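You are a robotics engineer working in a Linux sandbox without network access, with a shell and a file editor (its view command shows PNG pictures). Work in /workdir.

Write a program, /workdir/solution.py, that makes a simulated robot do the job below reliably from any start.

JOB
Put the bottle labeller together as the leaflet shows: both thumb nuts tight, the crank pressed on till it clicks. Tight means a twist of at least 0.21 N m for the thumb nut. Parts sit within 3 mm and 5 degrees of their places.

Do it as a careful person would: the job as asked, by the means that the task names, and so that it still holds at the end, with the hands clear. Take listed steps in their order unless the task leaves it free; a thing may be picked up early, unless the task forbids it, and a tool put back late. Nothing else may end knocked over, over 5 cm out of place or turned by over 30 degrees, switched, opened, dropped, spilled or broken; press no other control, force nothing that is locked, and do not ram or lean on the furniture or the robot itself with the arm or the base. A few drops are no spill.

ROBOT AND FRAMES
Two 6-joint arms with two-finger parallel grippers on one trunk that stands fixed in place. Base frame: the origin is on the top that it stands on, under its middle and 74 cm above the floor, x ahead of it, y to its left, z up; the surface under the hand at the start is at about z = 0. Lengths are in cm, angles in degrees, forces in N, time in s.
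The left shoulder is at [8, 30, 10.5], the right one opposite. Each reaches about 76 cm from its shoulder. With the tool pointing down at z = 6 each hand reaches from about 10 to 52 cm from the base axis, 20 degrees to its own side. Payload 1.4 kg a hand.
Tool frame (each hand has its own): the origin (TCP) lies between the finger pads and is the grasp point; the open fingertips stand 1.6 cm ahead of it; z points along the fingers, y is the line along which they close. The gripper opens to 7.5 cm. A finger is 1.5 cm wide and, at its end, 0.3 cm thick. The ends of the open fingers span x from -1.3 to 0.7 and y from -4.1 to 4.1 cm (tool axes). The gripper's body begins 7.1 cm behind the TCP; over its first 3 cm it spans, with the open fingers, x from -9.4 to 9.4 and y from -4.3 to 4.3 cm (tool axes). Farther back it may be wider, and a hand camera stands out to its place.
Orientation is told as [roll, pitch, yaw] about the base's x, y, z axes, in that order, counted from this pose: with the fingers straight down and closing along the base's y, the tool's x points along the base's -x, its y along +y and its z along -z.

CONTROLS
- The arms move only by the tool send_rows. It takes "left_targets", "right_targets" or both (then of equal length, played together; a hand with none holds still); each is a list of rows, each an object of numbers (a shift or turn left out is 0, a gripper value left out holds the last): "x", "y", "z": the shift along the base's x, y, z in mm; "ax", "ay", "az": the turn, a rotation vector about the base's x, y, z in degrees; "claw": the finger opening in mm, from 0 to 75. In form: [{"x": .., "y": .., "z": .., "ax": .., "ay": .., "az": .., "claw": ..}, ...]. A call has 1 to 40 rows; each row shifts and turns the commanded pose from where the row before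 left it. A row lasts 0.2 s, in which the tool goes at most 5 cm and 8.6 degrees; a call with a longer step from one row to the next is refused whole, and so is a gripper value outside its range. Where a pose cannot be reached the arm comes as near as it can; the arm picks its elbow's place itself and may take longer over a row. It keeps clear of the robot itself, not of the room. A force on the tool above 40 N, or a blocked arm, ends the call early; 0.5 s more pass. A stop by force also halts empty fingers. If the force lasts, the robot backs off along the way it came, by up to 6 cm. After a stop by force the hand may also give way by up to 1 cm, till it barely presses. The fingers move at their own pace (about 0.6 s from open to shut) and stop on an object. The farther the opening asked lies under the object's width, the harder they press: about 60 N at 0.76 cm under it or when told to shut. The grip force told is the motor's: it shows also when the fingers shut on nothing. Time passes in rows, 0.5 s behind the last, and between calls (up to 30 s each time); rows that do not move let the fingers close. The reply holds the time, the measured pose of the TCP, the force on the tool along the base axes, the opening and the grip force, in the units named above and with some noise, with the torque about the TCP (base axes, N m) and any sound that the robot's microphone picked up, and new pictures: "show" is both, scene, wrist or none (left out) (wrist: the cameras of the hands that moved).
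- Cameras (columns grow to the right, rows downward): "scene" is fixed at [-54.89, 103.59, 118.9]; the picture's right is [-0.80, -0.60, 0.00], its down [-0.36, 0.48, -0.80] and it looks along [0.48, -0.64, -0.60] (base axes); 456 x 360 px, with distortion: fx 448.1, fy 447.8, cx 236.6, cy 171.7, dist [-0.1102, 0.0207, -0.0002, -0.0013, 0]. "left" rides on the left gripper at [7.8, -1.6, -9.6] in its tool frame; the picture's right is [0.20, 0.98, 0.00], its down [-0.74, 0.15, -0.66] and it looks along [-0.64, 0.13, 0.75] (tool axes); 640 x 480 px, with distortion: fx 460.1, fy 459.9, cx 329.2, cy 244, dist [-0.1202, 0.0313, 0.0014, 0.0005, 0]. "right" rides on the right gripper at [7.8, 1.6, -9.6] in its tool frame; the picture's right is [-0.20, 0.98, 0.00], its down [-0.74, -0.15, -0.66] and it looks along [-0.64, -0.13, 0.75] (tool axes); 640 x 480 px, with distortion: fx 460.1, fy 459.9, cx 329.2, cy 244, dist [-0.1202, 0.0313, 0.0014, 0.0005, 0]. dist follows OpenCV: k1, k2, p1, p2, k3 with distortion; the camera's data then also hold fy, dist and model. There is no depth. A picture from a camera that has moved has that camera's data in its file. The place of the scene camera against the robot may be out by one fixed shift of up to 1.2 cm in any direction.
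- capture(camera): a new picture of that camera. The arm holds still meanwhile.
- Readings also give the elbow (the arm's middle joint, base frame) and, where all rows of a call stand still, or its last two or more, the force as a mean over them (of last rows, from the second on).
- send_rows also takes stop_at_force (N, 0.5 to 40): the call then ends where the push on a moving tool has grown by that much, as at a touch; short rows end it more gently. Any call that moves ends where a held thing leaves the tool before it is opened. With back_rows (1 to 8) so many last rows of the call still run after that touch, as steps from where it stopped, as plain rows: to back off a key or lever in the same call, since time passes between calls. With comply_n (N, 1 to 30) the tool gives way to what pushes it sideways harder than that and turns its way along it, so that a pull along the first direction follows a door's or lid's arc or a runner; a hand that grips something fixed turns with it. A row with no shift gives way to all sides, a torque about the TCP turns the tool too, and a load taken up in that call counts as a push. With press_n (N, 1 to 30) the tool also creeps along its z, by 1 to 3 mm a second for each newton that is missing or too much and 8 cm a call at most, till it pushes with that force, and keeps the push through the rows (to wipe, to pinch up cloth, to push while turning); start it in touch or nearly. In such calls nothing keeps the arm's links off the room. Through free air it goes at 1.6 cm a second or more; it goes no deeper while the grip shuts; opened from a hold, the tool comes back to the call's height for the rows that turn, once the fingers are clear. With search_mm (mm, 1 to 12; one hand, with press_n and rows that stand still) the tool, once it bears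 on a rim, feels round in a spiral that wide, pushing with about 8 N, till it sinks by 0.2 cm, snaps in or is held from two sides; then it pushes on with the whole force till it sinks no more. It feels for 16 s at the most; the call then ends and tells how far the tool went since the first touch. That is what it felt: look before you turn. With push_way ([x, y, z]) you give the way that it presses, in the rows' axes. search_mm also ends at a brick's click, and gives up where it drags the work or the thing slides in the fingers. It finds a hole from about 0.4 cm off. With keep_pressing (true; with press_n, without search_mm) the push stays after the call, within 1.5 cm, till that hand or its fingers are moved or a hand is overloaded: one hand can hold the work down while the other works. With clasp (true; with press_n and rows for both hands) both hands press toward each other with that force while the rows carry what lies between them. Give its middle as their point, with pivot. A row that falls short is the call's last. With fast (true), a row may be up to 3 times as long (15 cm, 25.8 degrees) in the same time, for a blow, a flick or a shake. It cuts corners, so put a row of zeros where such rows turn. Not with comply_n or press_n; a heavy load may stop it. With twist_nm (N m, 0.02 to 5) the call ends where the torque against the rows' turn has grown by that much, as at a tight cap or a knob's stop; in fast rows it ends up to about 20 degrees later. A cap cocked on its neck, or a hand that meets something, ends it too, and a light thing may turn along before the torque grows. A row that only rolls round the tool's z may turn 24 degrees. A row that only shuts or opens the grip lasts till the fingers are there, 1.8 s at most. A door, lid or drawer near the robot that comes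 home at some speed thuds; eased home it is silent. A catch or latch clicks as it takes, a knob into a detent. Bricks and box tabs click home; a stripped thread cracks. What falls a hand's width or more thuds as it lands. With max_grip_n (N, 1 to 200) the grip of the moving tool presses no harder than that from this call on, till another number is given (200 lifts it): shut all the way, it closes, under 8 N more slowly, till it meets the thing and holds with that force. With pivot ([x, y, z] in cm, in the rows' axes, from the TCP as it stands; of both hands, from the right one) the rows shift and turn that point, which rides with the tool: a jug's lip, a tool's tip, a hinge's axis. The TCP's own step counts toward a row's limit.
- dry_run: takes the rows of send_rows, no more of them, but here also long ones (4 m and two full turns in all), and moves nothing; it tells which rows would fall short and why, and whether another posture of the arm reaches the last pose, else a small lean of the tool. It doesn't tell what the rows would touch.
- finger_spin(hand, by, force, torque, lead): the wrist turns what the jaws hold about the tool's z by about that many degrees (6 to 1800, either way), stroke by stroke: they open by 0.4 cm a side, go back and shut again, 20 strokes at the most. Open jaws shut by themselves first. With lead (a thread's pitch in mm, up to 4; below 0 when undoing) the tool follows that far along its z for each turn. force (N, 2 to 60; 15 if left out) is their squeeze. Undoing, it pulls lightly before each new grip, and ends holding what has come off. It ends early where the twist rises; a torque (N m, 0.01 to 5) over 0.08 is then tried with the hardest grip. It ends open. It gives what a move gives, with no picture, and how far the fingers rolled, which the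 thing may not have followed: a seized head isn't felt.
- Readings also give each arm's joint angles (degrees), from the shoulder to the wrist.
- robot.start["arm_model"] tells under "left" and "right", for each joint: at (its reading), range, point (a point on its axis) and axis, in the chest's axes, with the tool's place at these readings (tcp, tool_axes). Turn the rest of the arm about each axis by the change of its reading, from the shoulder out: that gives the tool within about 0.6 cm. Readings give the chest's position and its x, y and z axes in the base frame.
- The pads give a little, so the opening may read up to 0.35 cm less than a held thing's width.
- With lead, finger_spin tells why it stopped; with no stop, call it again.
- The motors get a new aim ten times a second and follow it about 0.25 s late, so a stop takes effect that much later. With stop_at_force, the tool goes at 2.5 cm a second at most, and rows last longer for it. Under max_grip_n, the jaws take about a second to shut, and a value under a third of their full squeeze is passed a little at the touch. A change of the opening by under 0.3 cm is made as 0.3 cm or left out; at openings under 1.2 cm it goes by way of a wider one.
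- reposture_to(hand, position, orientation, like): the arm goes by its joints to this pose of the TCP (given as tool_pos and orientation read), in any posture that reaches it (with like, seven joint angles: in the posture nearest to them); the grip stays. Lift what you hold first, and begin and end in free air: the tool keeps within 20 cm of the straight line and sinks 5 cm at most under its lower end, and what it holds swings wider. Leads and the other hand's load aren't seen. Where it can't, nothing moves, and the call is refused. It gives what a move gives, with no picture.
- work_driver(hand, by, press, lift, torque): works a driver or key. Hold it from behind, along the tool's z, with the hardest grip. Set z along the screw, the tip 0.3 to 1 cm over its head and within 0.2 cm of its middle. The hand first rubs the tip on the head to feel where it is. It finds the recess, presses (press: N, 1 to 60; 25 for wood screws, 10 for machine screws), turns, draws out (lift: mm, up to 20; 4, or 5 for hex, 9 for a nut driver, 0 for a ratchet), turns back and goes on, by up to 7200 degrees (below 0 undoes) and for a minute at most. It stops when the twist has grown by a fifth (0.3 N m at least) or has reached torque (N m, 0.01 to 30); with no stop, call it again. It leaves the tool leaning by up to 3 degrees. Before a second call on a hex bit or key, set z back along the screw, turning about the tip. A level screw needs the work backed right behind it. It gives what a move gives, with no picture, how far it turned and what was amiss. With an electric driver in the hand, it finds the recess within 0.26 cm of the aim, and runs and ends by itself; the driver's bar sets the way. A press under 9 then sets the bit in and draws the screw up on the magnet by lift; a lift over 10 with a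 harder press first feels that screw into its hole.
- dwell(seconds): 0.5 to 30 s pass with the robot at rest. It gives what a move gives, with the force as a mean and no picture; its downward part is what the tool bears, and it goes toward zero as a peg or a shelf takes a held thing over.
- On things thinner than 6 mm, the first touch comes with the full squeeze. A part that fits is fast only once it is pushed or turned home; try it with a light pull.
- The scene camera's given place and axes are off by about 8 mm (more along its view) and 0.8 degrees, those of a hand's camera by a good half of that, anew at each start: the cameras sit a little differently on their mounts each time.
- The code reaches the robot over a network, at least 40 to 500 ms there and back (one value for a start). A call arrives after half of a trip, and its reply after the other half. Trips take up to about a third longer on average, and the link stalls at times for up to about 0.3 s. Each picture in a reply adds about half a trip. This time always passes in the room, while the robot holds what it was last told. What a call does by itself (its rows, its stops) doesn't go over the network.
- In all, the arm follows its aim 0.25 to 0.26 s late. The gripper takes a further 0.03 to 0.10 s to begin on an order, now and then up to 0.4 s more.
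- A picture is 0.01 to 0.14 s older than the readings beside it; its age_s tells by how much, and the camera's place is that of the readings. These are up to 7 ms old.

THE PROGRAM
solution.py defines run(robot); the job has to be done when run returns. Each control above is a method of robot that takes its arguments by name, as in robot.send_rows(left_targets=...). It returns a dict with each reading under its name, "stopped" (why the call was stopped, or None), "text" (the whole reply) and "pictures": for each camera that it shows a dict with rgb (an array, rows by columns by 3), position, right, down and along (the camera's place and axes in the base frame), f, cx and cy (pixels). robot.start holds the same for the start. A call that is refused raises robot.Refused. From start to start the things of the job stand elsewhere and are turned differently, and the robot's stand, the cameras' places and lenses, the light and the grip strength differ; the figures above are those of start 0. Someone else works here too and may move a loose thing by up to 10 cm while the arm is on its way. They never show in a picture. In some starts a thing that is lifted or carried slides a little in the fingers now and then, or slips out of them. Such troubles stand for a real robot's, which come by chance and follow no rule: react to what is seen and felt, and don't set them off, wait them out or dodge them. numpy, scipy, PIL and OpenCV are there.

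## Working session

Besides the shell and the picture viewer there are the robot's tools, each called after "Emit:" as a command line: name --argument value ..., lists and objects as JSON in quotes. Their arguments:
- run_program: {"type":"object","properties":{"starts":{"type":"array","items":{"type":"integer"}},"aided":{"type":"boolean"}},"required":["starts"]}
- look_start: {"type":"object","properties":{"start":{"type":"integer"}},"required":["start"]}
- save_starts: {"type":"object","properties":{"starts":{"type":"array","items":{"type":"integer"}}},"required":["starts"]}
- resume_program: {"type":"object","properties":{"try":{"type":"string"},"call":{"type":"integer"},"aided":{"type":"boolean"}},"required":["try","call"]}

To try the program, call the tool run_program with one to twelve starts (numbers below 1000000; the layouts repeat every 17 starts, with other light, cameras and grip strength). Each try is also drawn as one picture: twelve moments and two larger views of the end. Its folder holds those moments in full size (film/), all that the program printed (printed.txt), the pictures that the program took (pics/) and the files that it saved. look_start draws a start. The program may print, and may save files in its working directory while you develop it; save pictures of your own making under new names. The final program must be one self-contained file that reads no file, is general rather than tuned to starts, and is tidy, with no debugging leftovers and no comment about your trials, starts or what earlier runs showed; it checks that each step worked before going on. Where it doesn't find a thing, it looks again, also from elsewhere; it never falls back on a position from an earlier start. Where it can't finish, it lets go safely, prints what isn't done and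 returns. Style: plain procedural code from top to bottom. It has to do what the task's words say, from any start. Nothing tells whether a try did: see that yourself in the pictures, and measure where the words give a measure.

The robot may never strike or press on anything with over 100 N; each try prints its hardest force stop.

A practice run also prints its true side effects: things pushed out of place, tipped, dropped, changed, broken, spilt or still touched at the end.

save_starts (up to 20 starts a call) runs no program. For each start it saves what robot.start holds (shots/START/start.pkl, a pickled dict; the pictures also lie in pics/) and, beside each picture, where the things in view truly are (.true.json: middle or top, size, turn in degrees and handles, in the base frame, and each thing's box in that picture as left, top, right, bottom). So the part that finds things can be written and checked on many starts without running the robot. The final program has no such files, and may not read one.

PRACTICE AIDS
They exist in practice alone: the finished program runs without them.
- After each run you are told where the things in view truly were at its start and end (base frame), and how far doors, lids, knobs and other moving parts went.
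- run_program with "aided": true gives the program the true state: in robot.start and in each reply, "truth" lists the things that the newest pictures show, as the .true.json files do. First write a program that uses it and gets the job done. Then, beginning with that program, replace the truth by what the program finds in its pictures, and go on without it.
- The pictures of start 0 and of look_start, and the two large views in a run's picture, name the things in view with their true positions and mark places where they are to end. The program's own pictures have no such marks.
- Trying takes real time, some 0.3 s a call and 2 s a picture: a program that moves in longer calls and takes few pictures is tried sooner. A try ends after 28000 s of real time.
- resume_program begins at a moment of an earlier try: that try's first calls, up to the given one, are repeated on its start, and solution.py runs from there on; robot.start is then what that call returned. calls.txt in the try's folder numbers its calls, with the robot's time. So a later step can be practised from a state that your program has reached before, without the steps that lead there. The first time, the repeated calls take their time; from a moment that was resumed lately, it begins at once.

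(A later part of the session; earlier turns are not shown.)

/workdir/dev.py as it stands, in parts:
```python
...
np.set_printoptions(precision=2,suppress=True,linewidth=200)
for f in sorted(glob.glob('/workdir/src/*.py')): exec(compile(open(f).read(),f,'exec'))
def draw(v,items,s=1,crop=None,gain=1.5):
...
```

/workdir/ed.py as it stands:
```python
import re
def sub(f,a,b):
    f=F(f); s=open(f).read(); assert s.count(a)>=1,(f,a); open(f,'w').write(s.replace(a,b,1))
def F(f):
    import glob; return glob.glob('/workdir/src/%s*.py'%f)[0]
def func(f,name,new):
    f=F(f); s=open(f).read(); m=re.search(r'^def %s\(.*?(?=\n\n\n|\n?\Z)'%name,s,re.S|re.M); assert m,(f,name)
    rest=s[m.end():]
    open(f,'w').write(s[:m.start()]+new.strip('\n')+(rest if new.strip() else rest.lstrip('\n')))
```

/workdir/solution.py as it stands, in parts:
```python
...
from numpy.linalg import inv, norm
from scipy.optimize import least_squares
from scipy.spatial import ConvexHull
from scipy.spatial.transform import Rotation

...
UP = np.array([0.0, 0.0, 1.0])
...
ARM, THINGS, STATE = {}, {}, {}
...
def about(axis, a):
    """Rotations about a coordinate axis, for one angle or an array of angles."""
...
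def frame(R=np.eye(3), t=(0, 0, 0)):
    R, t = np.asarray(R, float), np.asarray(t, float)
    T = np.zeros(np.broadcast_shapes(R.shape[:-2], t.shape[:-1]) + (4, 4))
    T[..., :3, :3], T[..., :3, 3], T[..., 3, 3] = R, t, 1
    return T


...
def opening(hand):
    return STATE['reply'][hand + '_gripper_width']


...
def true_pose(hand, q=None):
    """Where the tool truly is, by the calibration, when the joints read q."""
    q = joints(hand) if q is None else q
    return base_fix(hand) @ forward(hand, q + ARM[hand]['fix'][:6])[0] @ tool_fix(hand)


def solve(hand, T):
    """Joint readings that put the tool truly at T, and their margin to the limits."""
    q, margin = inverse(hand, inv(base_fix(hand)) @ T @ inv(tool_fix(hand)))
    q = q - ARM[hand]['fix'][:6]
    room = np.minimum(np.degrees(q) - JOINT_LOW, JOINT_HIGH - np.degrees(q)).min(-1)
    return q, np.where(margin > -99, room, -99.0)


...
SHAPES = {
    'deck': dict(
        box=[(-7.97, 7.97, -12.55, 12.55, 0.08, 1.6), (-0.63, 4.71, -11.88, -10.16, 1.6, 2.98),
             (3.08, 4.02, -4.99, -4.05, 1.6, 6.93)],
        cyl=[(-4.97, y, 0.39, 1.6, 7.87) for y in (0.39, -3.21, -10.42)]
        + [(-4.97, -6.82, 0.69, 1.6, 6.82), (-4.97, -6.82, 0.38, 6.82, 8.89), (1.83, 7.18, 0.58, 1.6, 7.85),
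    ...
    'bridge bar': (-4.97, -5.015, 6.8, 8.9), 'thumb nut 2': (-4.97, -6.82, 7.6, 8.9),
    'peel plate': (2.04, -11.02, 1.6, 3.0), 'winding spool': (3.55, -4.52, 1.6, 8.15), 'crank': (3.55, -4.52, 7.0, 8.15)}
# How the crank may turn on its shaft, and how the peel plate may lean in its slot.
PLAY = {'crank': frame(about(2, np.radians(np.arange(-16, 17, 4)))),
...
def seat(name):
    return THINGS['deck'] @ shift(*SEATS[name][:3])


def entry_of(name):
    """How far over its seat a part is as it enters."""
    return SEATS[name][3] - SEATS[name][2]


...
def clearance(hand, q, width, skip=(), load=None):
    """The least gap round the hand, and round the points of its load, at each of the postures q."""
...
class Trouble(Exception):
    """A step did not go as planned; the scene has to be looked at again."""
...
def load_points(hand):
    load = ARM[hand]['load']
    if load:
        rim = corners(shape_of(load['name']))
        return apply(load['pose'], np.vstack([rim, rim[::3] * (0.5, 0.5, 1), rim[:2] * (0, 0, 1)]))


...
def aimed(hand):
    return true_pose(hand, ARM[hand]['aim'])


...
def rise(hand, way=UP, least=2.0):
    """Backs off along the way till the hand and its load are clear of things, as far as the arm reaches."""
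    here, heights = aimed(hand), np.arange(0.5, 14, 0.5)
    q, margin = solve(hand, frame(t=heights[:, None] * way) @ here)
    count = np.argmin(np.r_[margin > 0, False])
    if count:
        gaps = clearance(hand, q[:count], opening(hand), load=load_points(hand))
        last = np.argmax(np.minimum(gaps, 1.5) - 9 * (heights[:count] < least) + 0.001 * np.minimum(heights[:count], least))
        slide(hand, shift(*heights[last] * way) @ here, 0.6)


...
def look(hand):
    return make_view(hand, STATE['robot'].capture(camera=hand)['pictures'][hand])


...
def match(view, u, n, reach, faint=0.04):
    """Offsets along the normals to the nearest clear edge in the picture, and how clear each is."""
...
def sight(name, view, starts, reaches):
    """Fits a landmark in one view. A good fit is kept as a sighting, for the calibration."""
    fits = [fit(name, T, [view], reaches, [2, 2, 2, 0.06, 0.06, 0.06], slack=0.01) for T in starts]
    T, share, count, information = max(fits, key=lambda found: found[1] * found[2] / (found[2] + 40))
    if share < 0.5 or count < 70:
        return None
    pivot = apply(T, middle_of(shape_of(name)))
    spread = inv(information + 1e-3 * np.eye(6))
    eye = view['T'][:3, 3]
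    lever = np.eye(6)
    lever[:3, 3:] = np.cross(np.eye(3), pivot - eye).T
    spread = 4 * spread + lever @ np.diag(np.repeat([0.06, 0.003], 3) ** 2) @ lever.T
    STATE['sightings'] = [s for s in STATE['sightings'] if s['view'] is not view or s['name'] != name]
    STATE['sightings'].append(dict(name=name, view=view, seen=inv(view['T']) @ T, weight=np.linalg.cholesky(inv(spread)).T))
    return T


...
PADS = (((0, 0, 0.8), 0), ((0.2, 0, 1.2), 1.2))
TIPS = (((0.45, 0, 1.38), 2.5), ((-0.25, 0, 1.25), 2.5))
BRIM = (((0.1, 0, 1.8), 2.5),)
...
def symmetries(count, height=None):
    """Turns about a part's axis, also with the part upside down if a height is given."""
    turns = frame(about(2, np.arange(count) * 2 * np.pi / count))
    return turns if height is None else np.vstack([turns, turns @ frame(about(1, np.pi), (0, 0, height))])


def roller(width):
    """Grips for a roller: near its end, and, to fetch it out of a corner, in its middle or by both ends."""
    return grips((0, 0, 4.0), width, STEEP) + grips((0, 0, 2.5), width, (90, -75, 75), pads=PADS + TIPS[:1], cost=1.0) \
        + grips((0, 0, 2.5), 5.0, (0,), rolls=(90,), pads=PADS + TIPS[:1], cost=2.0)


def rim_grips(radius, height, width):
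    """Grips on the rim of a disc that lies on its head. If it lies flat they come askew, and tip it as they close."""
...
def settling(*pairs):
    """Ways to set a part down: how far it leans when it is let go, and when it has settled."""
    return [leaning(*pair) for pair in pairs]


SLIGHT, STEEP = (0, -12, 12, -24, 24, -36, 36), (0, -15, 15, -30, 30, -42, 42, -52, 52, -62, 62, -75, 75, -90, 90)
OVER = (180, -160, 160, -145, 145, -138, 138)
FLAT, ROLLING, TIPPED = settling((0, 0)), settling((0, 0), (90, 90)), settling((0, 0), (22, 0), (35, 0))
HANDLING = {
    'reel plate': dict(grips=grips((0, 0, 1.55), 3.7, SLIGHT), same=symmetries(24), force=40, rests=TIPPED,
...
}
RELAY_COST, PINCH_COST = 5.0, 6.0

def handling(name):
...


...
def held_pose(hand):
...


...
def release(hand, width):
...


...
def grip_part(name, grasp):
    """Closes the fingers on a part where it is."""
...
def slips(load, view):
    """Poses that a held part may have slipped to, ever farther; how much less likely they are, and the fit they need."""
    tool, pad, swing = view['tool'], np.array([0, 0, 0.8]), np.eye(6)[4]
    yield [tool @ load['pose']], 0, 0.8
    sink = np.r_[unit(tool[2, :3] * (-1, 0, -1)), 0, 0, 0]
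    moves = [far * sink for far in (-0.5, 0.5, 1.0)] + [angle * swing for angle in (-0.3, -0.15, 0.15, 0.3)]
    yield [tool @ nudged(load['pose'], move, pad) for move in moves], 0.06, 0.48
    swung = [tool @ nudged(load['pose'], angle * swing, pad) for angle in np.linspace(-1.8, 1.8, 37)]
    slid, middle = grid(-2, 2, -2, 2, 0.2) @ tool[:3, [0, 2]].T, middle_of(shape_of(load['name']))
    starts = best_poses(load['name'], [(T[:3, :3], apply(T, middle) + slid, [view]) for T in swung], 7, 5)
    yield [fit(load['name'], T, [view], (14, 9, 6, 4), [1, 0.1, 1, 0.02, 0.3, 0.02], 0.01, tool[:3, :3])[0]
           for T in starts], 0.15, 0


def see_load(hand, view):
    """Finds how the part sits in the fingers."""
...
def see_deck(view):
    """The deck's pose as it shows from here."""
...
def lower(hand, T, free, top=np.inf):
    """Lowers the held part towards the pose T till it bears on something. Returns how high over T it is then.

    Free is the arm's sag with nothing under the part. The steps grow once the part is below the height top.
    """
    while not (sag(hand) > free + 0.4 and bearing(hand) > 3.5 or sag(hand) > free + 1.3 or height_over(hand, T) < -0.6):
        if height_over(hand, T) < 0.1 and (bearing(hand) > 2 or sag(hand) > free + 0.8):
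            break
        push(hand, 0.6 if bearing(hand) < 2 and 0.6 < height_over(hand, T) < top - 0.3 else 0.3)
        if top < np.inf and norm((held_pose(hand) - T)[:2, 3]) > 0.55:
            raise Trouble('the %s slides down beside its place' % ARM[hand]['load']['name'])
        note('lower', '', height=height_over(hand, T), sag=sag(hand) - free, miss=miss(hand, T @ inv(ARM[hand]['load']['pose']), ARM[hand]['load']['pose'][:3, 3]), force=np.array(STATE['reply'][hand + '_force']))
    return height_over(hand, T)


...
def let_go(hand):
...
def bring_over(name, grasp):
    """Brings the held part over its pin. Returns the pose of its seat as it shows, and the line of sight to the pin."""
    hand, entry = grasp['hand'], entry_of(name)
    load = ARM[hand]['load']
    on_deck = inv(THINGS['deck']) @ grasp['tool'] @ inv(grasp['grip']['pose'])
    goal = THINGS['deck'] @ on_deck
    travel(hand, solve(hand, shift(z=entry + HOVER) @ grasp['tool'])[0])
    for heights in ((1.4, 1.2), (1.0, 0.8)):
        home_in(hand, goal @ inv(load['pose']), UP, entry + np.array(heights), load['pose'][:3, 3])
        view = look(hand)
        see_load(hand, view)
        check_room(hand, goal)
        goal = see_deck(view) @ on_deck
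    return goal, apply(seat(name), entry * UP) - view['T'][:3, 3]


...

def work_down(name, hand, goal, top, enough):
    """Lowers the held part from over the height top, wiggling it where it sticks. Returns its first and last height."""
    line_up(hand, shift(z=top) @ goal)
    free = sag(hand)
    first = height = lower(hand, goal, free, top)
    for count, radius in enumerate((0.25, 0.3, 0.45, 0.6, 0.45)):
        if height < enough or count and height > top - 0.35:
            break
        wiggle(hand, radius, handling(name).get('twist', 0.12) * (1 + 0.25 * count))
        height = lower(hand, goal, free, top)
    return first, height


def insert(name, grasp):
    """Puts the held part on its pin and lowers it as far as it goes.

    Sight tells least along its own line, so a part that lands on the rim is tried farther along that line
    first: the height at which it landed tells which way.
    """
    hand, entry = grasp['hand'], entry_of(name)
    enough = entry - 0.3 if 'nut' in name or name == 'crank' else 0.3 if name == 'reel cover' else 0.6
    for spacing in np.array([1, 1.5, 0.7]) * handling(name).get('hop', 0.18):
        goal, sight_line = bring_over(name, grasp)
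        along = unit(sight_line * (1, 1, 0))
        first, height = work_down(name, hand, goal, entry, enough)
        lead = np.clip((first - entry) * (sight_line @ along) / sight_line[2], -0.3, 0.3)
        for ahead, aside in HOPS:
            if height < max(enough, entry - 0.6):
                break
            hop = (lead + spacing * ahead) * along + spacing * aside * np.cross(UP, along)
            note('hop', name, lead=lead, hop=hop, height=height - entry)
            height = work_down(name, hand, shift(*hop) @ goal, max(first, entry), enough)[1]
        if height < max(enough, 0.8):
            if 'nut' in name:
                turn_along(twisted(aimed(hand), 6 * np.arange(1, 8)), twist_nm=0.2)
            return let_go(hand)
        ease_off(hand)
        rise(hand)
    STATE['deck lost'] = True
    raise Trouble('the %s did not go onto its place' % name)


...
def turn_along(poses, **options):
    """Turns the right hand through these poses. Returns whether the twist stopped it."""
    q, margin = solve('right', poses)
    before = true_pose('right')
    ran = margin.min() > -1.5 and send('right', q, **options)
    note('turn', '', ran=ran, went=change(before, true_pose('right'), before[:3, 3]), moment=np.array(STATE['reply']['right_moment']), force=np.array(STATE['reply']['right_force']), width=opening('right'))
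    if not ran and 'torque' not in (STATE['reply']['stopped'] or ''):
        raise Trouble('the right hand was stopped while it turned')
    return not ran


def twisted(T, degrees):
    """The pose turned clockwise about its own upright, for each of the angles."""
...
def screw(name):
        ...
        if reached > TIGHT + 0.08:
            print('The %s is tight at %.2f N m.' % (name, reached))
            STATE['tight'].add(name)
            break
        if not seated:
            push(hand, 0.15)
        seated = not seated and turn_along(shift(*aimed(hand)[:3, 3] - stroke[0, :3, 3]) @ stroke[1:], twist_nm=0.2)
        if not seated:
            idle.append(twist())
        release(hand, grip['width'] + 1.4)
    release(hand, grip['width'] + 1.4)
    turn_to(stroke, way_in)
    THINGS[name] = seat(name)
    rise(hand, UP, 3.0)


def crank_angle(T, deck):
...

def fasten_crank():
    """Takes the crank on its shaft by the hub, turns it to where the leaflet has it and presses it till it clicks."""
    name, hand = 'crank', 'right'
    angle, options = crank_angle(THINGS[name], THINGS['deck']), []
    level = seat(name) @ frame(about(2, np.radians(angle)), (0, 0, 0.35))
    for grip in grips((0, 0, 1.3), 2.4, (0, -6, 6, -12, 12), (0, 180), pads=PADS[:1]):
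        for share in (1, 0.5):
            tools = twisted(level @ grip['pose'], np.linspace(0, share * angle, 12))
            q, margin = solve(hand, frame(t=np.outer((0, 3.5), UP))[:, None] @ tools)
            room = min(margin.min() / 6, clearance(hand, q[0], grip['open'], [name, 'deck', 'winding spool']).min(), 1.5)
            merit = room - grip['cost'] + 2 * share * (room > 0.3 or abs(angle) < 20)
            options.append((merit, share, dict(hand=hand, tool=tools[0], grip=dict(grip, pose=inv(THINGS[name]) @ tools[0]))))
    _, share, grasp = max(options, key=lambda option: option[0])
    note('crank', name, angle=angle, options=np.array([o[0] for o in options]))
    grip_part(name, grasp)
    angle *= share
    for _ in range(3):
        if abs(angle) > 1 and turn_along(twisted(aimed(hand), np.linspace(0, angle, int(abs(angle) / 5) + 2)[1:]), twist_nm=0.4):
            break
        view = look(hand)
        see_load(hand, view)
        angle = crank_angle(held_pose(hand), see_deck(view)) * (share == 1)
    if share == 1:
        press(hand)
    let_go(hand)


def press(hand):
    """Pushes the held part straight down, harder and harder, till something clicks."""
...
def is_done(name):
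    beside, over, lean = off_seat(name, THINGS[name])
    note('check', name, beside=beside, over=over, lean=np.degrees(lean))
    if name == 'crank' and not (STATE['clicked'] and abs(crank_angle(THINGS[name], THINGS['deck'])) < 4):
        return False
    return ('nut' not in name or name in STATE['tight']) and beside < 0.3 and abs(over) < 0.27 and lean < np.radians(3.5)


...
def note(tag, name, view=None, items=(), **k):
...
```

```bash
cd /workdir && cat > e90.py <<'EOF'
from ed import *
sub('20',"""    'peel plate': (2.04, -11.02, 1.6, 3.0), 'winding spool': (3.55, -4.52, 1.6, 8.15), 'crank': (3.55, -4.52, 7.0, 8.15)}""",
"""    'peel plate': (2.04, -11.02, 1.6, 3.0), 'winding spool': (3.55, -4.52, 1.6, 8.15),
    'crank': (3.55, -4.52, 7.0, 8.15)}""")
sub('40',"""        gaps = clearance(hand, q[:count], opening(hand), load=load_points(hand))
        last = np.argmax(np.minimum(gaps, 1.5) - 9 * (heights[:count] < least) + 0.001 * np.minimum(heights[:count], least))
""","""        heights, gaps = heights[:count], clearance(hand, q[:count], opening(hand), load=load_points(hand))
        last = np.argmax(np.minimum(gaps, 1.5) - 9 * (heights < least) + 0.001 * np.minimum(heights, least))
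""")
sub('60',"""    STATE['sightings'].append(dict(name=name, view=view, seen=inv(view['T']) @ T, weight=np.linalg.cholesky(inv(spread)).T))
""","""    STATE['sightings'].append(dict(name=name, view=view, seen=inv(view['T']) @ T,
                                   weight=np.linalg.cholesky(inv(spread)).T))
""")
s=open(F('80')).read()
a=s.index("HANDLING = {"); b=s.index("RELAY_COST, PINCH_COST")
s=s[:a]+'''# For each part: its grips and symmetries, the squeeze in N, the ways to set it down, the twist of a wiggle,
# and how high over its seat it may be let go.
HANDLING = {
    'reel plate': dict(
        grips=grips((0, 0, 1.55), 3.7, SLIGHT), rim=rim_grips(5, 0.2, 0.4),
        same=symmetries(24), force=40, rests=TIPPED, twist=0.12, loose=0.6),
    'label reel': dict(
        grips=grips((0, 0, 3.4), 5.8, STEEP) + grips((0, 2.3, 2.25), 4.5, (0,), rolls=(-90,), cost=3.0),
        same=symmetries(24, 4.5), force=20, rests=ROLLING, twist=0.12, loose=0.6),
    'reel cover': dict(
        grips=grips((0, 0, 1.95), 2.58, SLIGHT), rim=rim_grips(4, 0.75, 0.3),
        same=symmetries(24), force=40, rests=TIPPED, twist=0.12, loose=0.3),
    'thumb nut': dict(
        grips=grips((0, 0, 1.05), 2.96, (-6,) + STEEP) + grips((0, 0, 0.96), 2.96, OVER, pads=TIPS)
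        + grips((0, 0.7, 0.7), 1.4, (0,), rolls=(-90,), cost=2.0),
        same=symmetries(24), force=40, rests=settling((0, 0), (22, 0), (90, 90), (97, 90), (180, 180)),
        twist=0.12, loose=1.05),
    'guide roller': dict(grips=roller(2.2), same=symmetries(24, 5), force=50, rests=ROLLING, twist=0.05, loose=2.0),
    'press roller': dict(grips=roller(3.2), same=symmetries(24, 5), force=50, rests=ROLLING, twist=0.05, loose=2.0),
    'bridge bar': dict(
        grips=grips((0, 0, 0.5), 2.6, SLIGHT, (90,))
        + [grip for y in (1.5, 3, 4.5) for grip in grips((0, y, 0.5), 2.6, (0, -20, 20), (90,), cost=5 + y)]
        + [grip for y in (0, -3, 3) for grip in grips((0.7, y, 0.4), 0.8, (90, 70, 110), rolls=(90,), cost=3.0)],
        same=symmetries(2, 0.8), force=60, rests=settling((0, 0), (63, 0)), twist=0.03, loose=0.6),
    'peel plate': dict(
        grips=grips((0, 0, 4.6), 0.5, SLIGHT) + grips((0, 0, 4.6), 4.0, STEEP, (90,), cost=1.0)
        + grips((0, 0.1, 4.6), 4.0, STEEP, (90, -90), pads=TIPS)
        + grips((0, 0.1, 2.8), 4.0, STEEP[-4:], (90, -90), pads=TIPS, cost=1.0)
        + [grip for x in (0, 1.2) for grip in grips((x, 0.1, 2.8), 5.6, SLIGHT[:3], (0,), (-90,), TIPS, cost=3.0)],
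        same=symmetries(2, 5.6), force=50, rests=[[(0, 1, 0)] * 2] + FLAT, twist=0.04, loose=0.6, hop=0.11),
    'winding spool': dict(
        grips=grips((0, 0, 5.25), 5.2, STEEP[:11], range(0, 90, 15))
        + grips((0, 0, 2.7), 3.5, (90,), range(0, 90, 15), cost=2.0),
        same=symmetries(4, 5.4), force=60, rests=ROLLING, twist=0.2, loose=0.6),
    'crank': dict(
        grips=grips((0, 0, 1.3), 2.4, SLIGHT, (0, 180)) + grips((4, 0, 3.3), 1.52, STEEP, (90, -90))
        + grips((0, 0, 0.95), 1.9, STEEP[:9], (0, 180), (90, -90), PADS + BRIM),
        same=symmetries(1), force=60, rests=[[up] * 2 for up in SHAPES['crank']['ups'][:3]], twist=0.12, loose=0.85),
}
'''+s[b:]
s=s.replace("5.6, SLIGHT[:3], (0,), (-90,), TIPS, cost=3.0)]","5.6, STEEP[:3], (0,), (-90,), TIPS, cost=3.0)]")
open(F('80'),'w').write(s)
sub('85','''"""Poses that a held part may have slipped to, ever farther; how much less likely they are, and the fit they need."""''',
'''"""Poses that a held part may have slipped to, ever farther; how unlikely they are, and the fit they need."""''')
sub('85',"handling(name).get('twist', 0.12)","handling(name)['twist']")
sub('85',"""    hand, entry = grasp['hand'], entry_of(name)
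    enough = entry - 0.3 if 'nut' in name or name == 'crank' else 0.3 if name == 'reel cover' else 0.6
""","""    hand, entry, loose = grasp['hand'], entry_of(name), handling(name)['loose']
""")
sub('85',"work_down(name, hand, goal, entry, enough)","work_down(name, hand, goal, entry)")
sub('85',"if height < max(enough, entry - 0.6):","if height < max(loose, entry - 0.6):")
sub('85',"max(first, entry), enough)[1]","max(first, entry))[1]")
sub('85',"if height < max(enough, 0.8):","if height < max(loose, 0.8):")
sub('85',"def work_down(name, hand, goal, top, enough):","def work_down(name, hand, goal, top):")
sub('85',"if height < enough or count","if height < handling(name)['loose'] or count")
sub('85',"[:2, 3]) > 0.55:","[:2, 3]) > 0.7:")
sub('85',"""            idle.append(twist())
        release(hand, grip['width'] + 1.4)
""","""            idle.append(twist())
        if norm((true_pose(hand) - stroke[0])[:2, 3]) > 0.8:
            raise Trouble('the fingers are not square on the %s' % name)
        release(hand, grip['width'] + 1.4)
""")
func('85','fasten_crank','''
def fasten_crank():
    """Takes the crank on its shaft by the hub, turns it to where the leaflet has it and presses it till it clicks."""
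    name, hand = 'crank', 'right'
    angle, options = crank_angle(THINGS[name], THINGS['deck']), []
    level = seat(name) @ frame(about(2, np.radians(angle)), (0, 0, 0.35))
    for grip, share in product(grips((0, 0, 1.3), 2.4, (0, -6, 6, -12, 12), (0, 180), pads=PADS[:1]), (1, 0.5)):
        tools = twisted(level @ grip['pose'], np.linspace(0, share * angle, 12))
        q, margin = solve(hand, frame(t=np.outer((0, 3.5), UP))[:, None] @ tools)
        gaps = clearance(hand, q[0], grip['open'], [name, 'deck', 'winding spool'])
        room = min(margin.min() / 6, gaps.min(), 1.5)
        grasp = dict(hand=hand, tool=tools[0], grip=dict(grip, pose=inv(THINGS[name]) @ tools[0]))
        options.append((room - grip['cost'] + 2 * share * (room > 0.3 or abs(angle) < 20), share, grasp))
    _, share, grasp = max(options, key=lambda option: option[0])
    note('crank', name, angle=angle, options=np.array([o[0] for o in options]))
    grip_part(name, grasp)
    angle *= share
    for _ in range(3):
        steps = np.linspace(0, angle, int(abs(angle) / 5) + 2)[1:]
        if abs(angle) > 1 and turn_along(twisted(aimed(hand), steps), twist_nm=0.4):
            break
        view = look(hand)
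        see_load(hand, view)
        angle = crank_angle(held_pose(hand), see_deck(view)) * (share == 1)
    if share == 1:
        press(hand)
    let_go(hand)
''')
sub('85',"""    return ('nut' not in name or name in STATE['tight']) and beside < 0.3 and abs(over) < 0.27 and lean < np.radians(3.5)
""","""    if 'nut' in name and name not in STATE['tight']:
        return False
    return beside < 0.3 and abs(over) < 0.27 and lean < np.radians(3.5)
""")
EOF
python e90.py && cat > final.py <<'EOF'
import glob,re,ast
s=''.join(open(f).read() for f in sorted(glob.glob('/workdir/src/*.py')))
out=[l for l in s.split('\n') if not re.match(r'\s*note\(',l)]
s='\n'.join(out)
a="    before = true_pose('right')\n    ran = margin"; assert a in s
s=s.replace(a,"    ran = margin")
assert 'note(' not in s
tree=ast.parse(s)
open('/workdir/solution.py','w').write(s.rstrip('\n')+'\n')
# unused names
for f in ast.walk(tree):
    if isinstance(f,ast.FunctionDef):
        st={n.id for n in ast.walk(f) if isinstance(n,ast.Name) and isinstance(n.ctx,ast.Store)}|{a.arg for a in f.args.args}
        ld={n.id for n in ast.walk(f) if isinstance(n,ast.Name) and isinstance(n.ctx,ast.Load)}
        if st-ld-{'_'}: print('unused in',f.name,st-ld-{'_'})
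allld={n.id for n in ast.walk(tree) if isinstance(n,ast.Name) and isinstance(n.ctx,ast.Load)}
top={n.name for n in tree.body if isinstance(n,(ast.FunctionDef,ast.ClassDef))}|{m.id for n in tree.body if isinstance(n,ast.Assign) for t in n.targets for m in ast.walk(t) if isinstance(m,ast.Name)}
print('unused top',top-allld)
import builtins
imp={'product','cv2','np','inv','norm','least_squares','ConvexHull','Rotation'}
for f in tree.body:
    if isinstance(f,ast.FunctionDef):
        st={n.id for n in ast.walk(f) if isinstance(n,ast.Name) and isinstance(n.ctx,ast.Store)}|{a.arg for n in ast.walk(f) if isinstance(n,(ast.FunctionDef,ast.Lambda)) for a in n.args.args+[x for x in (n.args.vararg,n.args.kwarg) if x]}|{n.name for n in ast.walk(f) if isinstance(n,(ast.FunctionDef,ast.ExceptHandler))}
        ld={n.id for n in ast.walk(f) if isinstance(n,ast.Name) and isinstance(n.ctx,ast.Load)}
        bad=ld-st-top-imp-set(dir(builtins))
        if bad: print('undefined in',f.name,bad)
print(len(s.split('\n')),'lines; long:',[i+1 for i,l in enumerate(s.split('\n')) if len(l)>120])
EOF
python final.py && python -c "import solution"
```

```text
unused top set()
2075 lines; long: []
```

Emit:
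run_program --starts '[902,903,906,907,909,913,917,901,912,904]'

```text
start 902: the program ran to its end; ended at 2087 s after 991 calls; force stops 0; side effects: none; picture: runs/027_start902/film.png
truly, at the start (base frame, cm): reel plate middle [39.8, 24.0, 1.9], turned -81.0 degrees; label reel middle [25.0, 23.7, 3.1], turned -122.0 degrees; reel cover middle [42.5, 11.1, 1.9], turned -81.0 degrees; guide roller middle [18.3, -53.5, 1.1], turned -80.0 degrees; guide roller middle [36.4, -32.2, 3.3], turned 90.0 degrees; press roller middle [27.1, -54.3, 3.3], turned -102.0 degrees; bridge bar middle [24.8, -44.0, 2.0], turned -84.0 degrees; peel plate middle [42.3, -53.4, 3.6], turned -84.0 degrees; winding spool middle [47.6, -54.2, 3.5], turned -34.0 degrees; thumb nut middle [28.5, 7.6, 1.5], turned -121.0 degrees; crank middle [38.6, -43.6, 1.8], turned -130.0 degrees; parts board middle [34.7, 16.9, 0.4], turned -81.0 degrees; parts board middle [33.9, -45.1, 1.1], turned -84.0 degrees
truly, at the end (base frame, cm): reel plate middle [36.3, -7.9, 2.7], turned -125.0 degrees; label reel middle [36.3, -7.9, 4.2], turned 147.0 degrees; reel cover middle [36.3, -7.9, 7.0], turned -96.0 degrees; guide roller middle [29.6, -14.6, 4.1], turned 107.0 degrees; guide roller middle [29.5, -18.2, 4.1], turned 164.0 degrees; press roller middle [29.5, -25.4, 4.1], turned 167.0 degrees; bridge bar middle [29.5, -19.9, 7.2], turned 90.0 degrees; peel plate middle [36.4, -26.0, 4.5], turned 1.0 degrees; winding spool middle [38.0, -19.5, 4.3], turned 91.0 degrees; thumb nut middle [36.3, -7.8, 8.8], turned -119.0 degrees; thumb nut middle [29.5, -21.8, 8.3], turned 1.0 degrees; crank middle [39.8, -19.5, 9.3], turned -90.0 degrees; parts board middle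 [33.9, -45.1, 1.1], turned -84.0 degrees; labeller deck middle [34.5, -15.0, 4.8], turned -90.0 degrees; parts board middle [34.7, 16.9, 0.4], turned -81.0 degrees; leaflet middle [61.9, -15.6, 13.3], turned -89.0 degrees
The thumb nut 1 is tight at 0.41 N m.
The thumb nut 2 is tight at 0.44 N m.
The labeller is put together.

start 903: the program ran to its end; ended at 2310 s after 1046 calls; force stops 0; side effects: none; picture: runs/027_start903/film.png
truly, at the start (base frame, cm): reel plate middle [46.9, 25.5, 1.9], turned -145.0 degrees; label reel middle [22.6, 19.2, 3.1], turned -15.0 degrees; reel cover middle [34.9, 9.1, 1.9], turned -19.0 degrees; guide roller middle [31.9, -34.1, 3.3], turned -47.0 degrees; guide roller middle [25.8, -55.4, 3.3], turned 174.0 degrees; press roller middle [49.8, -45.3, 1.5], turned 88.0 degrees; bridge bar middle [23.1, -42.5, 2.0], turned -91.0 degrees; peel plate middle [39.4, -53.9, 3.6], turned -91.0 degrees; winding spool middle [33.0, -44.7, 3.5], turned 161.0 degrees; thumb nut middle [36.4, 24.9, 1.5], turned 97.0 degrees; thumb nut middle [26.1, 9.6, 1.5], turned -97.0 degrees; crank middle [33.1, -52.6, 1.8], turned -145.0 degrees; parts board middle [32.1, -44.7, 1.1], turned -91.0 degrees; parts board middle [32.9, 16.7, 0.4], turned -97.0 degrees; labeller deck middle [34.5, -15.0, 4.8], turned -90.0 degrees; leaflet middle [60.8, -10.1, 13.3], turned -90.0 degrees
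truly, at the end (base frame, cm): reel plate middle [36.3, -7.9, 2.7], turned 177.0 degrees; label reel middle [36.3, -7.9, 4.2], turned 30.0 degrees; reel cover middle [36.3, -7.9, 7.0], turned -34.0 degrees; guide roller middle [29.5, -14.6, 4.1], turned 14.0 degrees; guide roller middle [29.5, -18.2, 4.1], turned -8.0 degrees; press roller middle [29.5, -25.4, 4.1], turned -105.0 degrees; bridge bar middle [29.5, -19.9, 7.2], turned 91.0 degrees; peel plate middle [36.5, -26.0, 4.5], turned 1.0 degrees; winding spool middle [38.0, -19.5, 4.3], turned -180.0 degrees; thumb nut middle [29.5, -21.8, 8.3], turned 68.0 degrees; thumb nut middle [36.3, -7.8, 8.8], turned 177.0 degrees; crank middle [39.8, -19.5, 9.3], turned -90.0 degrees; parts board middle [32.0, -44.7, 1.1], turned -91.0 degrees; labeller deck middle [34.5, -15.0, 4.8], turned -90.0 degrees; parts board middle [32.9, 16.7, 0.4], turned -97.0 degrees
The thumb nut 1 is tight at 0.39 N m.
The thumb nut 2 is tight at 0.38 N m.
The labeller is put together.

start 906: the program ran to its end; ended at 2016 s after 981 calls; force stops 0; side effects: none; picture: runs/027_start906/film.png
truly, at the start (base frame, cm): reel plate middle [42.3, 22.9, 1.8], turned -45.0 degrees; label reel middle [32.3, 0.1, 3.1], turned -177.0 degrees; reel cover middle [20.3, 5.4, 1.5], turned -10.0 degrees; guide roller middle [28.3, -57.4, 3.3], turned -17.0 degrees; guide roller middle [28.1, -62.4, 3.3], turned 47.0 degrees; press roller middle [30.6, -52.5, 3.3], turned 171.0 degrees; bridge bar middle [22.8, -48.9, 2.0], turned -86.0 degrees; peel plate middle [40.0, -58.8, 3.6], turned -86.0 degrees; winding spool middle [37.4, -41.1, 3.5], turned 86.0 degrees; thumb nut middle [40.0, 1.6, 1.5], turned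 119.0 degrees; thumb nut middle [25.5, 22.7, 0.8], turned 0.0 degrees; crank middle [43.1, -51.5, 1.8], turned -9.0 degrees; parts board middle [31.9, -50.3, 1.1], turned -86.0 degrees; parts board middle [34.5, 9.0, 0.4], turned -90.0 degrees; labeller deck middle [34.5, -20.0, 4.8], turned -90.0 degrees
truly, at the end (base frame, cm): reel plate middle [36.3, -12.9, 2.7], turned -16.0 degrees; reel cover middle [36.3, -12.8, 7.0], turned 124.0 degrees; guide roller middle [29.6, -19.6, 4.1], turned 148.0 degrees; press roller middle [29.5, -30.4, 4.1], turned 155.0 degrees; bridge bar middle [29.5, -24.9, 7.2], turned 90.0 degrees; peel plate middle [36.5, -31.0, 4.5], turned 1.0 degrees; winding spool middle [38.0, -24.5, 4.3], turned 90.0 degrees; thumb nut middle [36.3, -12.8, 8.8], turned 134.0 degrees; thumb nut middle [29.5, -26.8, 8.3], turned -52.0 degrees; crank middle [39.8, -24.5, 9.3], turned -90.0 degrees; parts board middle [32.2, -50.3, 1.1], turned -86.0 degrees; labeller deck middle [34.5, -20.0, 4.8], turned -90.0 degrees; parts board middle [34.5, 9.0, 0.4], turned -90.0 degrees; leaflet middle [60.8, -12.5, 13.3], turned -87.0 degrees
The thumb nut 1 is tight at 0.41 N m.
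The thumb nut 2 is tight at 0.39 N m.
The labeller is put together.

start 907: the program ran to its end; ended at 2532 s after 1109 calls; force stops 0; side effects: none; picture: runs/027_start907/film.png
truly, at the start (base frame, cm): reel plate middle [42.3, 19.9, 1.9], turned 75.0 degrees; label reel middle [20.9, 25.9, 3.1], turned 166.0 degrees; reel cover middle [39.4, 7.8, 1.9], turned -93.0 degrees; guide roller middle [26.7, -41.8, 3.3], turned -168.0 degrees; guide roller middle [48.4, -39.9, 2.5], turned 166.0 degrees; press roller middle [32.7, -38.3, 3.3], turned 4.0 degrees; bridge bar middle [23.2, -44.3, 2.0], turned -82.0 degrees; peel plate middle [41.1, -52.8, 3.6], turned -82.0 degrees; winding spool middle [41.2, -36.7, 3.5], turned -99.0 degrees; thumb nut middle [20.7, 5.4, 1.5], turned -60.0 degrees; thumb nut middle [30.3, 6.1, 1.5], turned 90.0 degrees; crank middle [35.6, -52.0, 1.8], turned 65.0 degrees; parts board middle [33.0, 15.2, 0.4], turned -93.0 degrees; parts board middle [32.4, -45.0, 1.1], turned -82.0 degrees
truly, at the end (base frame, cm): reel plate middle [36.3, -7.9, 2.7], turned 33.0 degrees; label reel middle [36.3, -7.9, 4.2], turned -164.0 degrees; reel cover middle [36.3, -7.9, 7.0], turned -108.0 degrees; guide roller middle [29.5, -14.5, 4.1], turned -92.0 degrees; guide roller middle [29.5, -18.2, 4.1], turned -105.0 degrees; press roller middle [29.5, -25.4, 4.1], turned 94.0 degrees; bridge bar middle [29.5, -19.9, 7.2], turned 90.0 degrees; peel plate middle [36.5, -26.0, 4.5], turned 1.0 degrees; winding spool middle [38.0, -19.5, 4.3], turned -89.0 degrees; thumb nut middle [29.5, -21.8, 8.3], turned 53.0 degrees; thumb nut middle [36.3, -7.8, 8.8], turned 46.0 degrees; crank middle [39.8, -19.5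, 9.3], turned -89.0 degrees; parts board middle [32.4, -45.0, 1.1], turned -82.0 degrees; labeller deck middle [34.5, -15.0, 4.8], turned -90.0 degrees; parts board middle [33.0, 15.2, 0.4], turned -93.0 degrees; leaflet middle [58.2, -11.9, 13.3], turned -90.0 degrees
the left hand was stopped on its way
the right hand was stopped on its way
the right hand was stopped
The thumb nut 1 is tight at 0.39 N m.
The thumb nut 2 is tight at 0.45 N m.
The labeller is put together.

start 909: the program ran to its end; ended at 2097 s after 1078 calls; force stops 0; side effects: none; picture: runs/027_start909/film.png
truly, at the start (base frame, cm): reel plate middle [36.8, 26.1, 1.9], turned -74.0 degrees; label reel middle [25.6, 26.1, 3.1], turned 156.0 degrees; reel cover middle [42.2, 12.4, 1.9], turned -13.0 degrees; guide roller middle [35.8, -29.2, 2.4], turned 9.0 degrees; guide roller middle [25.0, -54.4, 3.3], turned 161.0 degrees; press roller middle [16.9, -49.8, 1.5], turned -84.0 degrees; bridge bar middle [25.5, -42.0, 2.0], turned -90.0 degrees; peel plate middle [42.0, -53.0, 3.6], turned -90.0 degrees; winding spool middle [48.6, -49.7, 3.3], turned 180.0 degrees; thumb nut middle [27.0, 17.1, 1.5], turned 99.0 degrees; thumb nut middle [29.3, 12.1, 1.5], turned 127.0 degrees; crank middle [43.3, -40.6, 1.8], turned 133.0 degrees; labeller deck middle [34.5, -15.0, 4.8], turned -90.0 degrees; parts board middle [34.5, 15.2, 0.4], turned -83.0 degrees; parts board middle [34.5, -44.0, 1.1], turned -90.0 degrees; leaflet middle [60.3, -8.6, 13.3], turned -91.0 degrees
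truly, at the end (base frame, cm): reel plate middle [36.2, -7.8, 2.7], turned -129.0 degrees; label reel middle [36.2, -7.9, 4.2], turned 57.0 degrees; reel cover middle [36.3, -7.9, 7.0], turned -57.0 degrees; guide roller middle [29.5, -14.6, 4.1], turned -50.0 degrees; press roller middle [29.5, -25.4, 4.1], turned 135.0 degrees; bridge bar middle [29.5, -20.0, 7.2], turned 89.0 degrees; peel plate middle [36.5, -26.0, 4.5], turned 0.0 degrees; winding spool middle [38.0, -19.5, 4.3], turned -92.0 degrees; thumb nut middle [29.5, -21.8, 8.3], turned 66.0 degrees; crank middle [39.8, -19.5, 9.3], turned -91.0 degrees; parts board middle [34.5, -44.0, 1.1], turned -90.0 degrees; labeller deck middle [34.5, -15.0, 4.8], turned -90.0 degrees; parts board middle [34.5, 15.2, 0.4], turned -83.0 degrees
The thumb nut 1 is tight at 0.37 N m.
The thumb nut 2 is tight at 0.41 N m.
the right hand was stopped
The labeller is put together.

start 913: the program ran to its end; ended at 2012 s after 954 calls; force stops 0; side effects: none; picture: runs/027_start913/film.png
truly, at the start (base frame, cm): reel plate middle [42.5, 24.8, 1.9], turned -82.0 degrees; label reel middle [21.9, 23.1, 2.8], turned 94.0 degrees; reel cover middle [44.1, 11.7, 1.9], turned -160.0 degrees; guide roller middle [32.9, -38.4, 3.3], turned 26.0 degrees; guide roller middle [35.7, -57.8, 2.5], turned -31.0 degrees; press roller middle [30.4, -51.8, 3.3], turned -45.0 degrees; bridge bar middle [26.2, -41.5, 2.0], turned -88.0 degrees; peel plate middle [43.0, -52.0, 3.6], turned -88.0 degrees; winding spool middle [41.3, -32.7, 3.5], turned 18.0 degrees; thumb nut middle [20.7, 7.4, 0.7], turned -153.0 degrees; thumb nut middle [31.8, 6.3, 1.5], turned -93.0 degrees; crank middle [40.7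, -42.0, 1.8], turned -139.0 degrees; parts board middle [36.2, 14.8, 0.4], turned -88.0 degrees; parts board middle [35.2, -43.2, 1.1], turned -88.0 degrees; leaflet middle [61.8, -6.6, 13.3], turned -90.0 degrees; labeller deck middle [34.5, -15.0, 4.8], turned -90.0 degrees
truly, at the end (base frame, cm): reel plate middle [36.3, -7.8, 2.7], turned -127.0 degrees; label reel middle [36.4, -7.9, 4.2], turned 0.0 degrees; reel cover middle [36.3, -7.8, 7.0], turned -174.0 degrees; guide roller middle [29.5, -14.5, 4.1], turned 87.0 degrees; guide roller middle [29.6, -18.2, 4.1], turned 134.0 degrees; press roller middle [29.6, -25.4, 4.1], turned 61.0 degrees; bridge bar middle [29.5, -19.9, 7.2], turned 89.0 degrees; peel plate middle [36.5, -26.0, 4.5], turned 1.0 degrees; winding spool middle [37.9, -19.5, 4.3], turned 0.0 degrees; thumb nut middle [29.5, -21.8, 8.3], turned -126.0 degrees; thumb nut middle [36.3, -7.8, 8.8], turned -94.0 degrees; crank middle [39.8, -19.5, 9.3], turned -91.0 degrees; parts board middle [35.2, -43.2, 1.1], turned -88.0 degrees; labeller deck middle [34.5, -15.0, 4.8], turned -90.0 degrees; parts board middle [36.2, 14.8, 0.4], turned -88.0 degrees
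The thumb nut 1 is tight at 0.39 N m.
The thumb nut 2 is tight at 0.39 N m.
The labeller is put together.

start 917: the program ran to its end; ended at 2141 s after 1029 calls; force stops 0; side effects: none; picture: runs/027_start917/film.png
truly, at the start (base frame, cm): reel plate middle [41.5, 24.0, 1.9], turned -114.0 degrees; label reel middle [26.3, 27.4, 3.1], turned 63.0 degrees; guide roller middle [36.6, -36.3, 3.3], turned -115.0 degrees; guide roller middle [29.5, -44.2, 3.3], turned -59.0 degrees; press roller middle [36.2, -53.5, 3.3], turned 118.0 degrees; bridge bar middle [25.3, -43.1, 2.0], turned -90.0 degrees; peel plate middle [41.8, -54.1, 3.6], turned -90.0 degrees; winding spool middle [25.2, -56.1, 3.5], turned -131.0 degrees; thumb nut middle [27.0, 2.4, 1.2], turned 170.0 degrees; thumb nut middle [21.4, 3.6, 1.1], turned -159.0 degrees; crank middle [38.4, -41.7, 1.8], turned -171.0 degrees; parts board middle [35.5, 15.4, 0.4], turned -93.0 degrees; parts board middle [34.3, -45.1, 1.1], turned -90.0 degrees; labeller deck middle [34.5, -15.0, 4.8], turned -90.0 degrees; leaflet middle [60.7, -9.6, 13.3], turned -92.0 degrees
truly, at the end (base frame, cm): reel plate middle [36.3, -7.9, 2.7], turned 171.0 degrees; label reel middle [36.3, -7.9, 4.2], turned -57.0 degrees; reel cover middle [36.3, -7.9, 7.0], turned 22.0 degrees; guide roller middle [29.5, -14.5, 4.1], turned -55.0 degrees; guide roller middle [29.5, -18.2, 4.1], turned 47.0 degrees; press roller middle [29.5, -25.4, 4.1], turned -91.0 degrees; bridge bar middle [29.5, -20.1, 7.2], turned 89.0 degrees; peel plate middle [36.5, -26.0, 4.5], turned 0.0 degrees; winding spool middle [38.0, -19.5, 4.3], turned -6.0 degrees; thumb nut middle [29.5, -21.8, 8.3],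 turned -114.0 degrees; thumb nut middle [36.3, -7.8, 8.8], turned -25.0 degrees; crank middle [39.8, -19.5, 9.3], turned -89.0 degrees; parts board middle [34.3, -45.0, 1.1], turned -90.0 degrees; labeller deck middle [34.5, -15.0, 4.8], turned -90.0 degrees; parts board middle [35.5, 15.4, 0.4], turned -93.0 degrees
The thumb nut 1 is tight at 0.39 N m.
The thumb nut 2 is tight at 0.42 N m.
The labeller is put together.

start 901: the program ran to its end; ended at 2156 s after 1090 calls; force stops 0; side effects: none; picture: runs/027_start901/film.png
truly, at the start (base frame, cm): reel plate middle [48.3, 25.6, 1.8], turned -165.0 degrees; reel cover middle [45.1, 11.8, 1.9], turned -1.0 degrees; guide roller middle [33.8, -33.8, 3.3], turned -133.0 degrees; guide roller middle [48.4, -41.1, 2.5], turned -111.0 degrees; press roller middle [23.8, -55.2, 3.3], turned -72.0 degrees; bridge bar middle [23.6, -43.7, 2.0], turned -87.0 degrees; peel plate middle [40.6, -53.9, 3.6], turned -87.0 degrees; winding spool middle [35.4, -42.9, 3.5], turned -169.0 degrees; thumb nut middle [20.8, 17.4, 0.8], turned 156.0 degrees; thumb nut middle [38.7, 28.3, 1.2], turned 111.0 degrees; crank middle [45.9, -57.9, 1.5], turned -98.0 degrees; parts board middle [32.7, -45.3, 1.1], turned -87.0 degrees; parts board middle [34.5, 14.9, 0.4], turned -92.0 degrees; labeller deck middle [34.5, -15.0, 4.8], turned -90.0 degrees; leaflet middle [60.9, -6.9, 13.3], turned -89.0 degrees
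truly, at the end (base frame, cm): reel plate middle [36.2, -7.8, 2.7], turned 137.0 degrees; label reel middle [36.2, -7.9, 4.2], turned 177.0 degrees; reel cover middle [36.3, -7.9, 7.0], turned -33.0 degrees; guide roller middle [29.5, -14.6, 4.1], turned 102.0 degrees; guide roller middle [29.5, -18.2, 4.1], turned -21.0 degrees; press roller middle [29.5, -25.4, 4.1], turned 63.0 degrees; bridge bar middle [29.5, -20.0, 7.2], turned 89.0 degrees; peel plate middle [36.5, -26.0, 4.5], turned 1.0 degrees; winding spool middle [38.0, -19.5, 4.3], turned -91.0 degrees; thumb nut middle [36.3, -7.8, 8.8], turned -57.0 degrees; thumb nut middle [29.5, -21.8, 8.3], turned 53.0 degrees; crank middle [47.8, -60.0, -0.3], turned -43.0 degrees; parts board middle [32.7, -45.3, 1.1], turned -87.0 degrees; labeller deck middle [34.5, -15.0, 4.8], turned -90.0 degrees; parts board middle [34.6, 14.9, 0.4], turned -92.0 degrees
The thumb nut 1 is tight at 0.38 N m.
the right hand was stopped on its way
The thumb nut 2 is tight at 0.41 N m.
the peel plate slides down beside its place
no grasp was found for the crank
the fingers missed the crank
the crank is no longer where it was
no grasp was found for the crank
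the fingers missed the crank
Not in place: crank, peel plate

start 912: the program ran to its end; ended at 2190 s after 1061 calls; force stops 0; side effects: none; picture: runs/027_start912/film.png
truly, at the start (base frame, cm): reel plate middle [22.3, 10.9, 1.9], turned 172.0 degrees; label reel middle [22.8, 22.1, 2.8], turned -96.0 degrees; reel cover middle [40.9, -1.3, 1.9], turned -85.0 degrees; guide roller middle [48.2, -55.3, 1.1], turned 96.0 degrees; guide roller middle [31.1, -52.2, 3.3], turned 151.0 degrees; press roller middle [29.0, -58.2, 3.3], turned 37.0 degrees; bridge bar middle [22.5, -46.0, 2.0], turned -88.0 degrees; peel plate middle [39.4, -56.3, 3.6], turned -88.0 degrees; winding spool middle [42.3, -38.1, 3.5], turned -52.0 degrees; thumb nut middle [29.0, -1.2, 1.5], turned 97.0 degrees; thumb nut middle [38.6, 7.1, 1.5], turned -46.0 degrees; crank middle [44.9, -48.8, 1.5], turned 9.0 degrees; parts board middle [31.5, -47.6, 1.1], turned -88.0 degrees; parts board middle [29.6, 8.1, 0.4], turned -90.0 degrees; labeller deck middle [34.5, -20.0, 4.8], turned -90.0 degrees; leaflet middle [58.2, -10.3, 13.3], turned -94.0 degrees
truly, at the end (base frame, cm): reel plate middle [36.3, -12.8, 2.7], turned 97.0 degrees; label reel middle [36.4, -12.7, 4.2], turned -80.0 degrees; reel cover middle [36.3, -12.7, 7.0], turned 113.0 degrees; guide roller middle [29.6, -19.6, 4.1], turned -107.0 degrees; guide roller middle [29.6, -23.2, 4.1], turned -90.0 degrees; press roller middle [29.5, -30.4, 4.1], turned 166.0 degrees; bridge bar middle [29.5, -24.9, 7.2], turned 90.0 degrees; peel plate middle [36.4, -31.0, 4.5], turned 0.0 degrees; winding spool middle [38.0, -24.5, 4.3], turned 0.0 degrees; thumb nut middle [29.5, -26.8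, 8.3], turned 132.0 degrees; thumb nut middle [36.3, -12.8, 8.8], turned -93.0 degrees; crank middle [39.8, -24.5, 9.3], turned -90.0 degrees; parts board middle [31.5, -47.6, 1.1], turned -88.0 degrees; labeller deck middle [34.5, -20.0, 4.8], turned -90.0 degrees; leaflet middle [58.2, -10.4, 13.3], turned -94.0 degrees
the right hand was stopped on its way
The thumb nut 1 is tight at 0.42 N m.
The thumb nut 2 is tight at 0.42 N m.
the peel plate slides down beside its place
The labeller is put together.

start 904: the program ran to its end; ended at 2323 s after 994 calls; force stops 0; side effects: none; picture: runs/027_start904/film.png
truly, at the start (base frame, cm): reel plate middle [41.7, 27.8, 1.9], turned -16.0 degrees; label reel middle [24.7, 18.4, 3.1], turned -169.0 degrees; reel cover middle [43.3, 6.1, 1.9], turned 90.0 degrees; guide roller middle [34.1, -28.9, 2.5], turned 111.0 degrees; guide roller middle [46.2, -54.9, 3.3], turned 179.0 degrees; press roller middle [37.9, -54.8, 3.3], turned -126.0 degrees; bridge bar middle [25.5, -42.0, 2.0], turned -90.0 degrees; peel plate middle [42.0, -53.0, 3.6], turned -90.0 degrees; winding spool middle [49.0, -38.2, 3.2], turned 39.0 degrees; thumb nut middle [27.8, 3.0, 1.5], turned -72.0 degrees; thumb nut middle [22.7, 4.4, 1.5], turned 86.0 degrees; crank middle [32.3, -40.1, 1.8], turned -179.0 degrees; parts board middle [34.5, -44.0, 1.1], turned -90.0 degrees; parts board middle [34.0, 14.2, 0.4], turned -87.0 degrees; leaflet middle [59.6, -4.7, 13.3], turned -91.0 degrees; labeller deck middle [34.5, -15.0, 4.8], turned -90.0 degrees
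truly, at the end (base frame, cm): reel cover middle [36.3, -7.8, 7.0], turned 75.0 degrees; guide roller middle [29.5, -14.6, 4.1], turned 9.0 degrees; guide roller middle [29.5, -18.3, 4.1], turned -7.0 degrees; press roller middle [29.5, -25.4, 4.1], turned 8.0 degrees; bridge bar middle [29.5, -19.9, 7.2], turned 89.0 degrees; peel plate middle [36.5, -26.0, 4.5], turned 0.0 degrees; winding spool middle [38.0, -19.5, 4.3], turned 89.0 degrees; thumb nut middle [36.3, -7.8, 8.8], turned -123.0 degrees; thumb nut middle [29.5, -21.8, 8.3], turned 74.0 degrees; crank middle [39.8, -19.5, 9.3], turned -91.0 degrees; parts board middle [34.5, -44.0, 1.1], turned -90.0 degrees; labeller deck middle [34.5, -15.0, 4.8], turned -90.0 degrees; parts board middle [34.0, 14.2, 0.4], turned -87.0 degrees
The thumb nut 1 is tight at 0.40 N m.
The thumb nut 2 is tight at 0.38 N m.
The labeller is put together.
```

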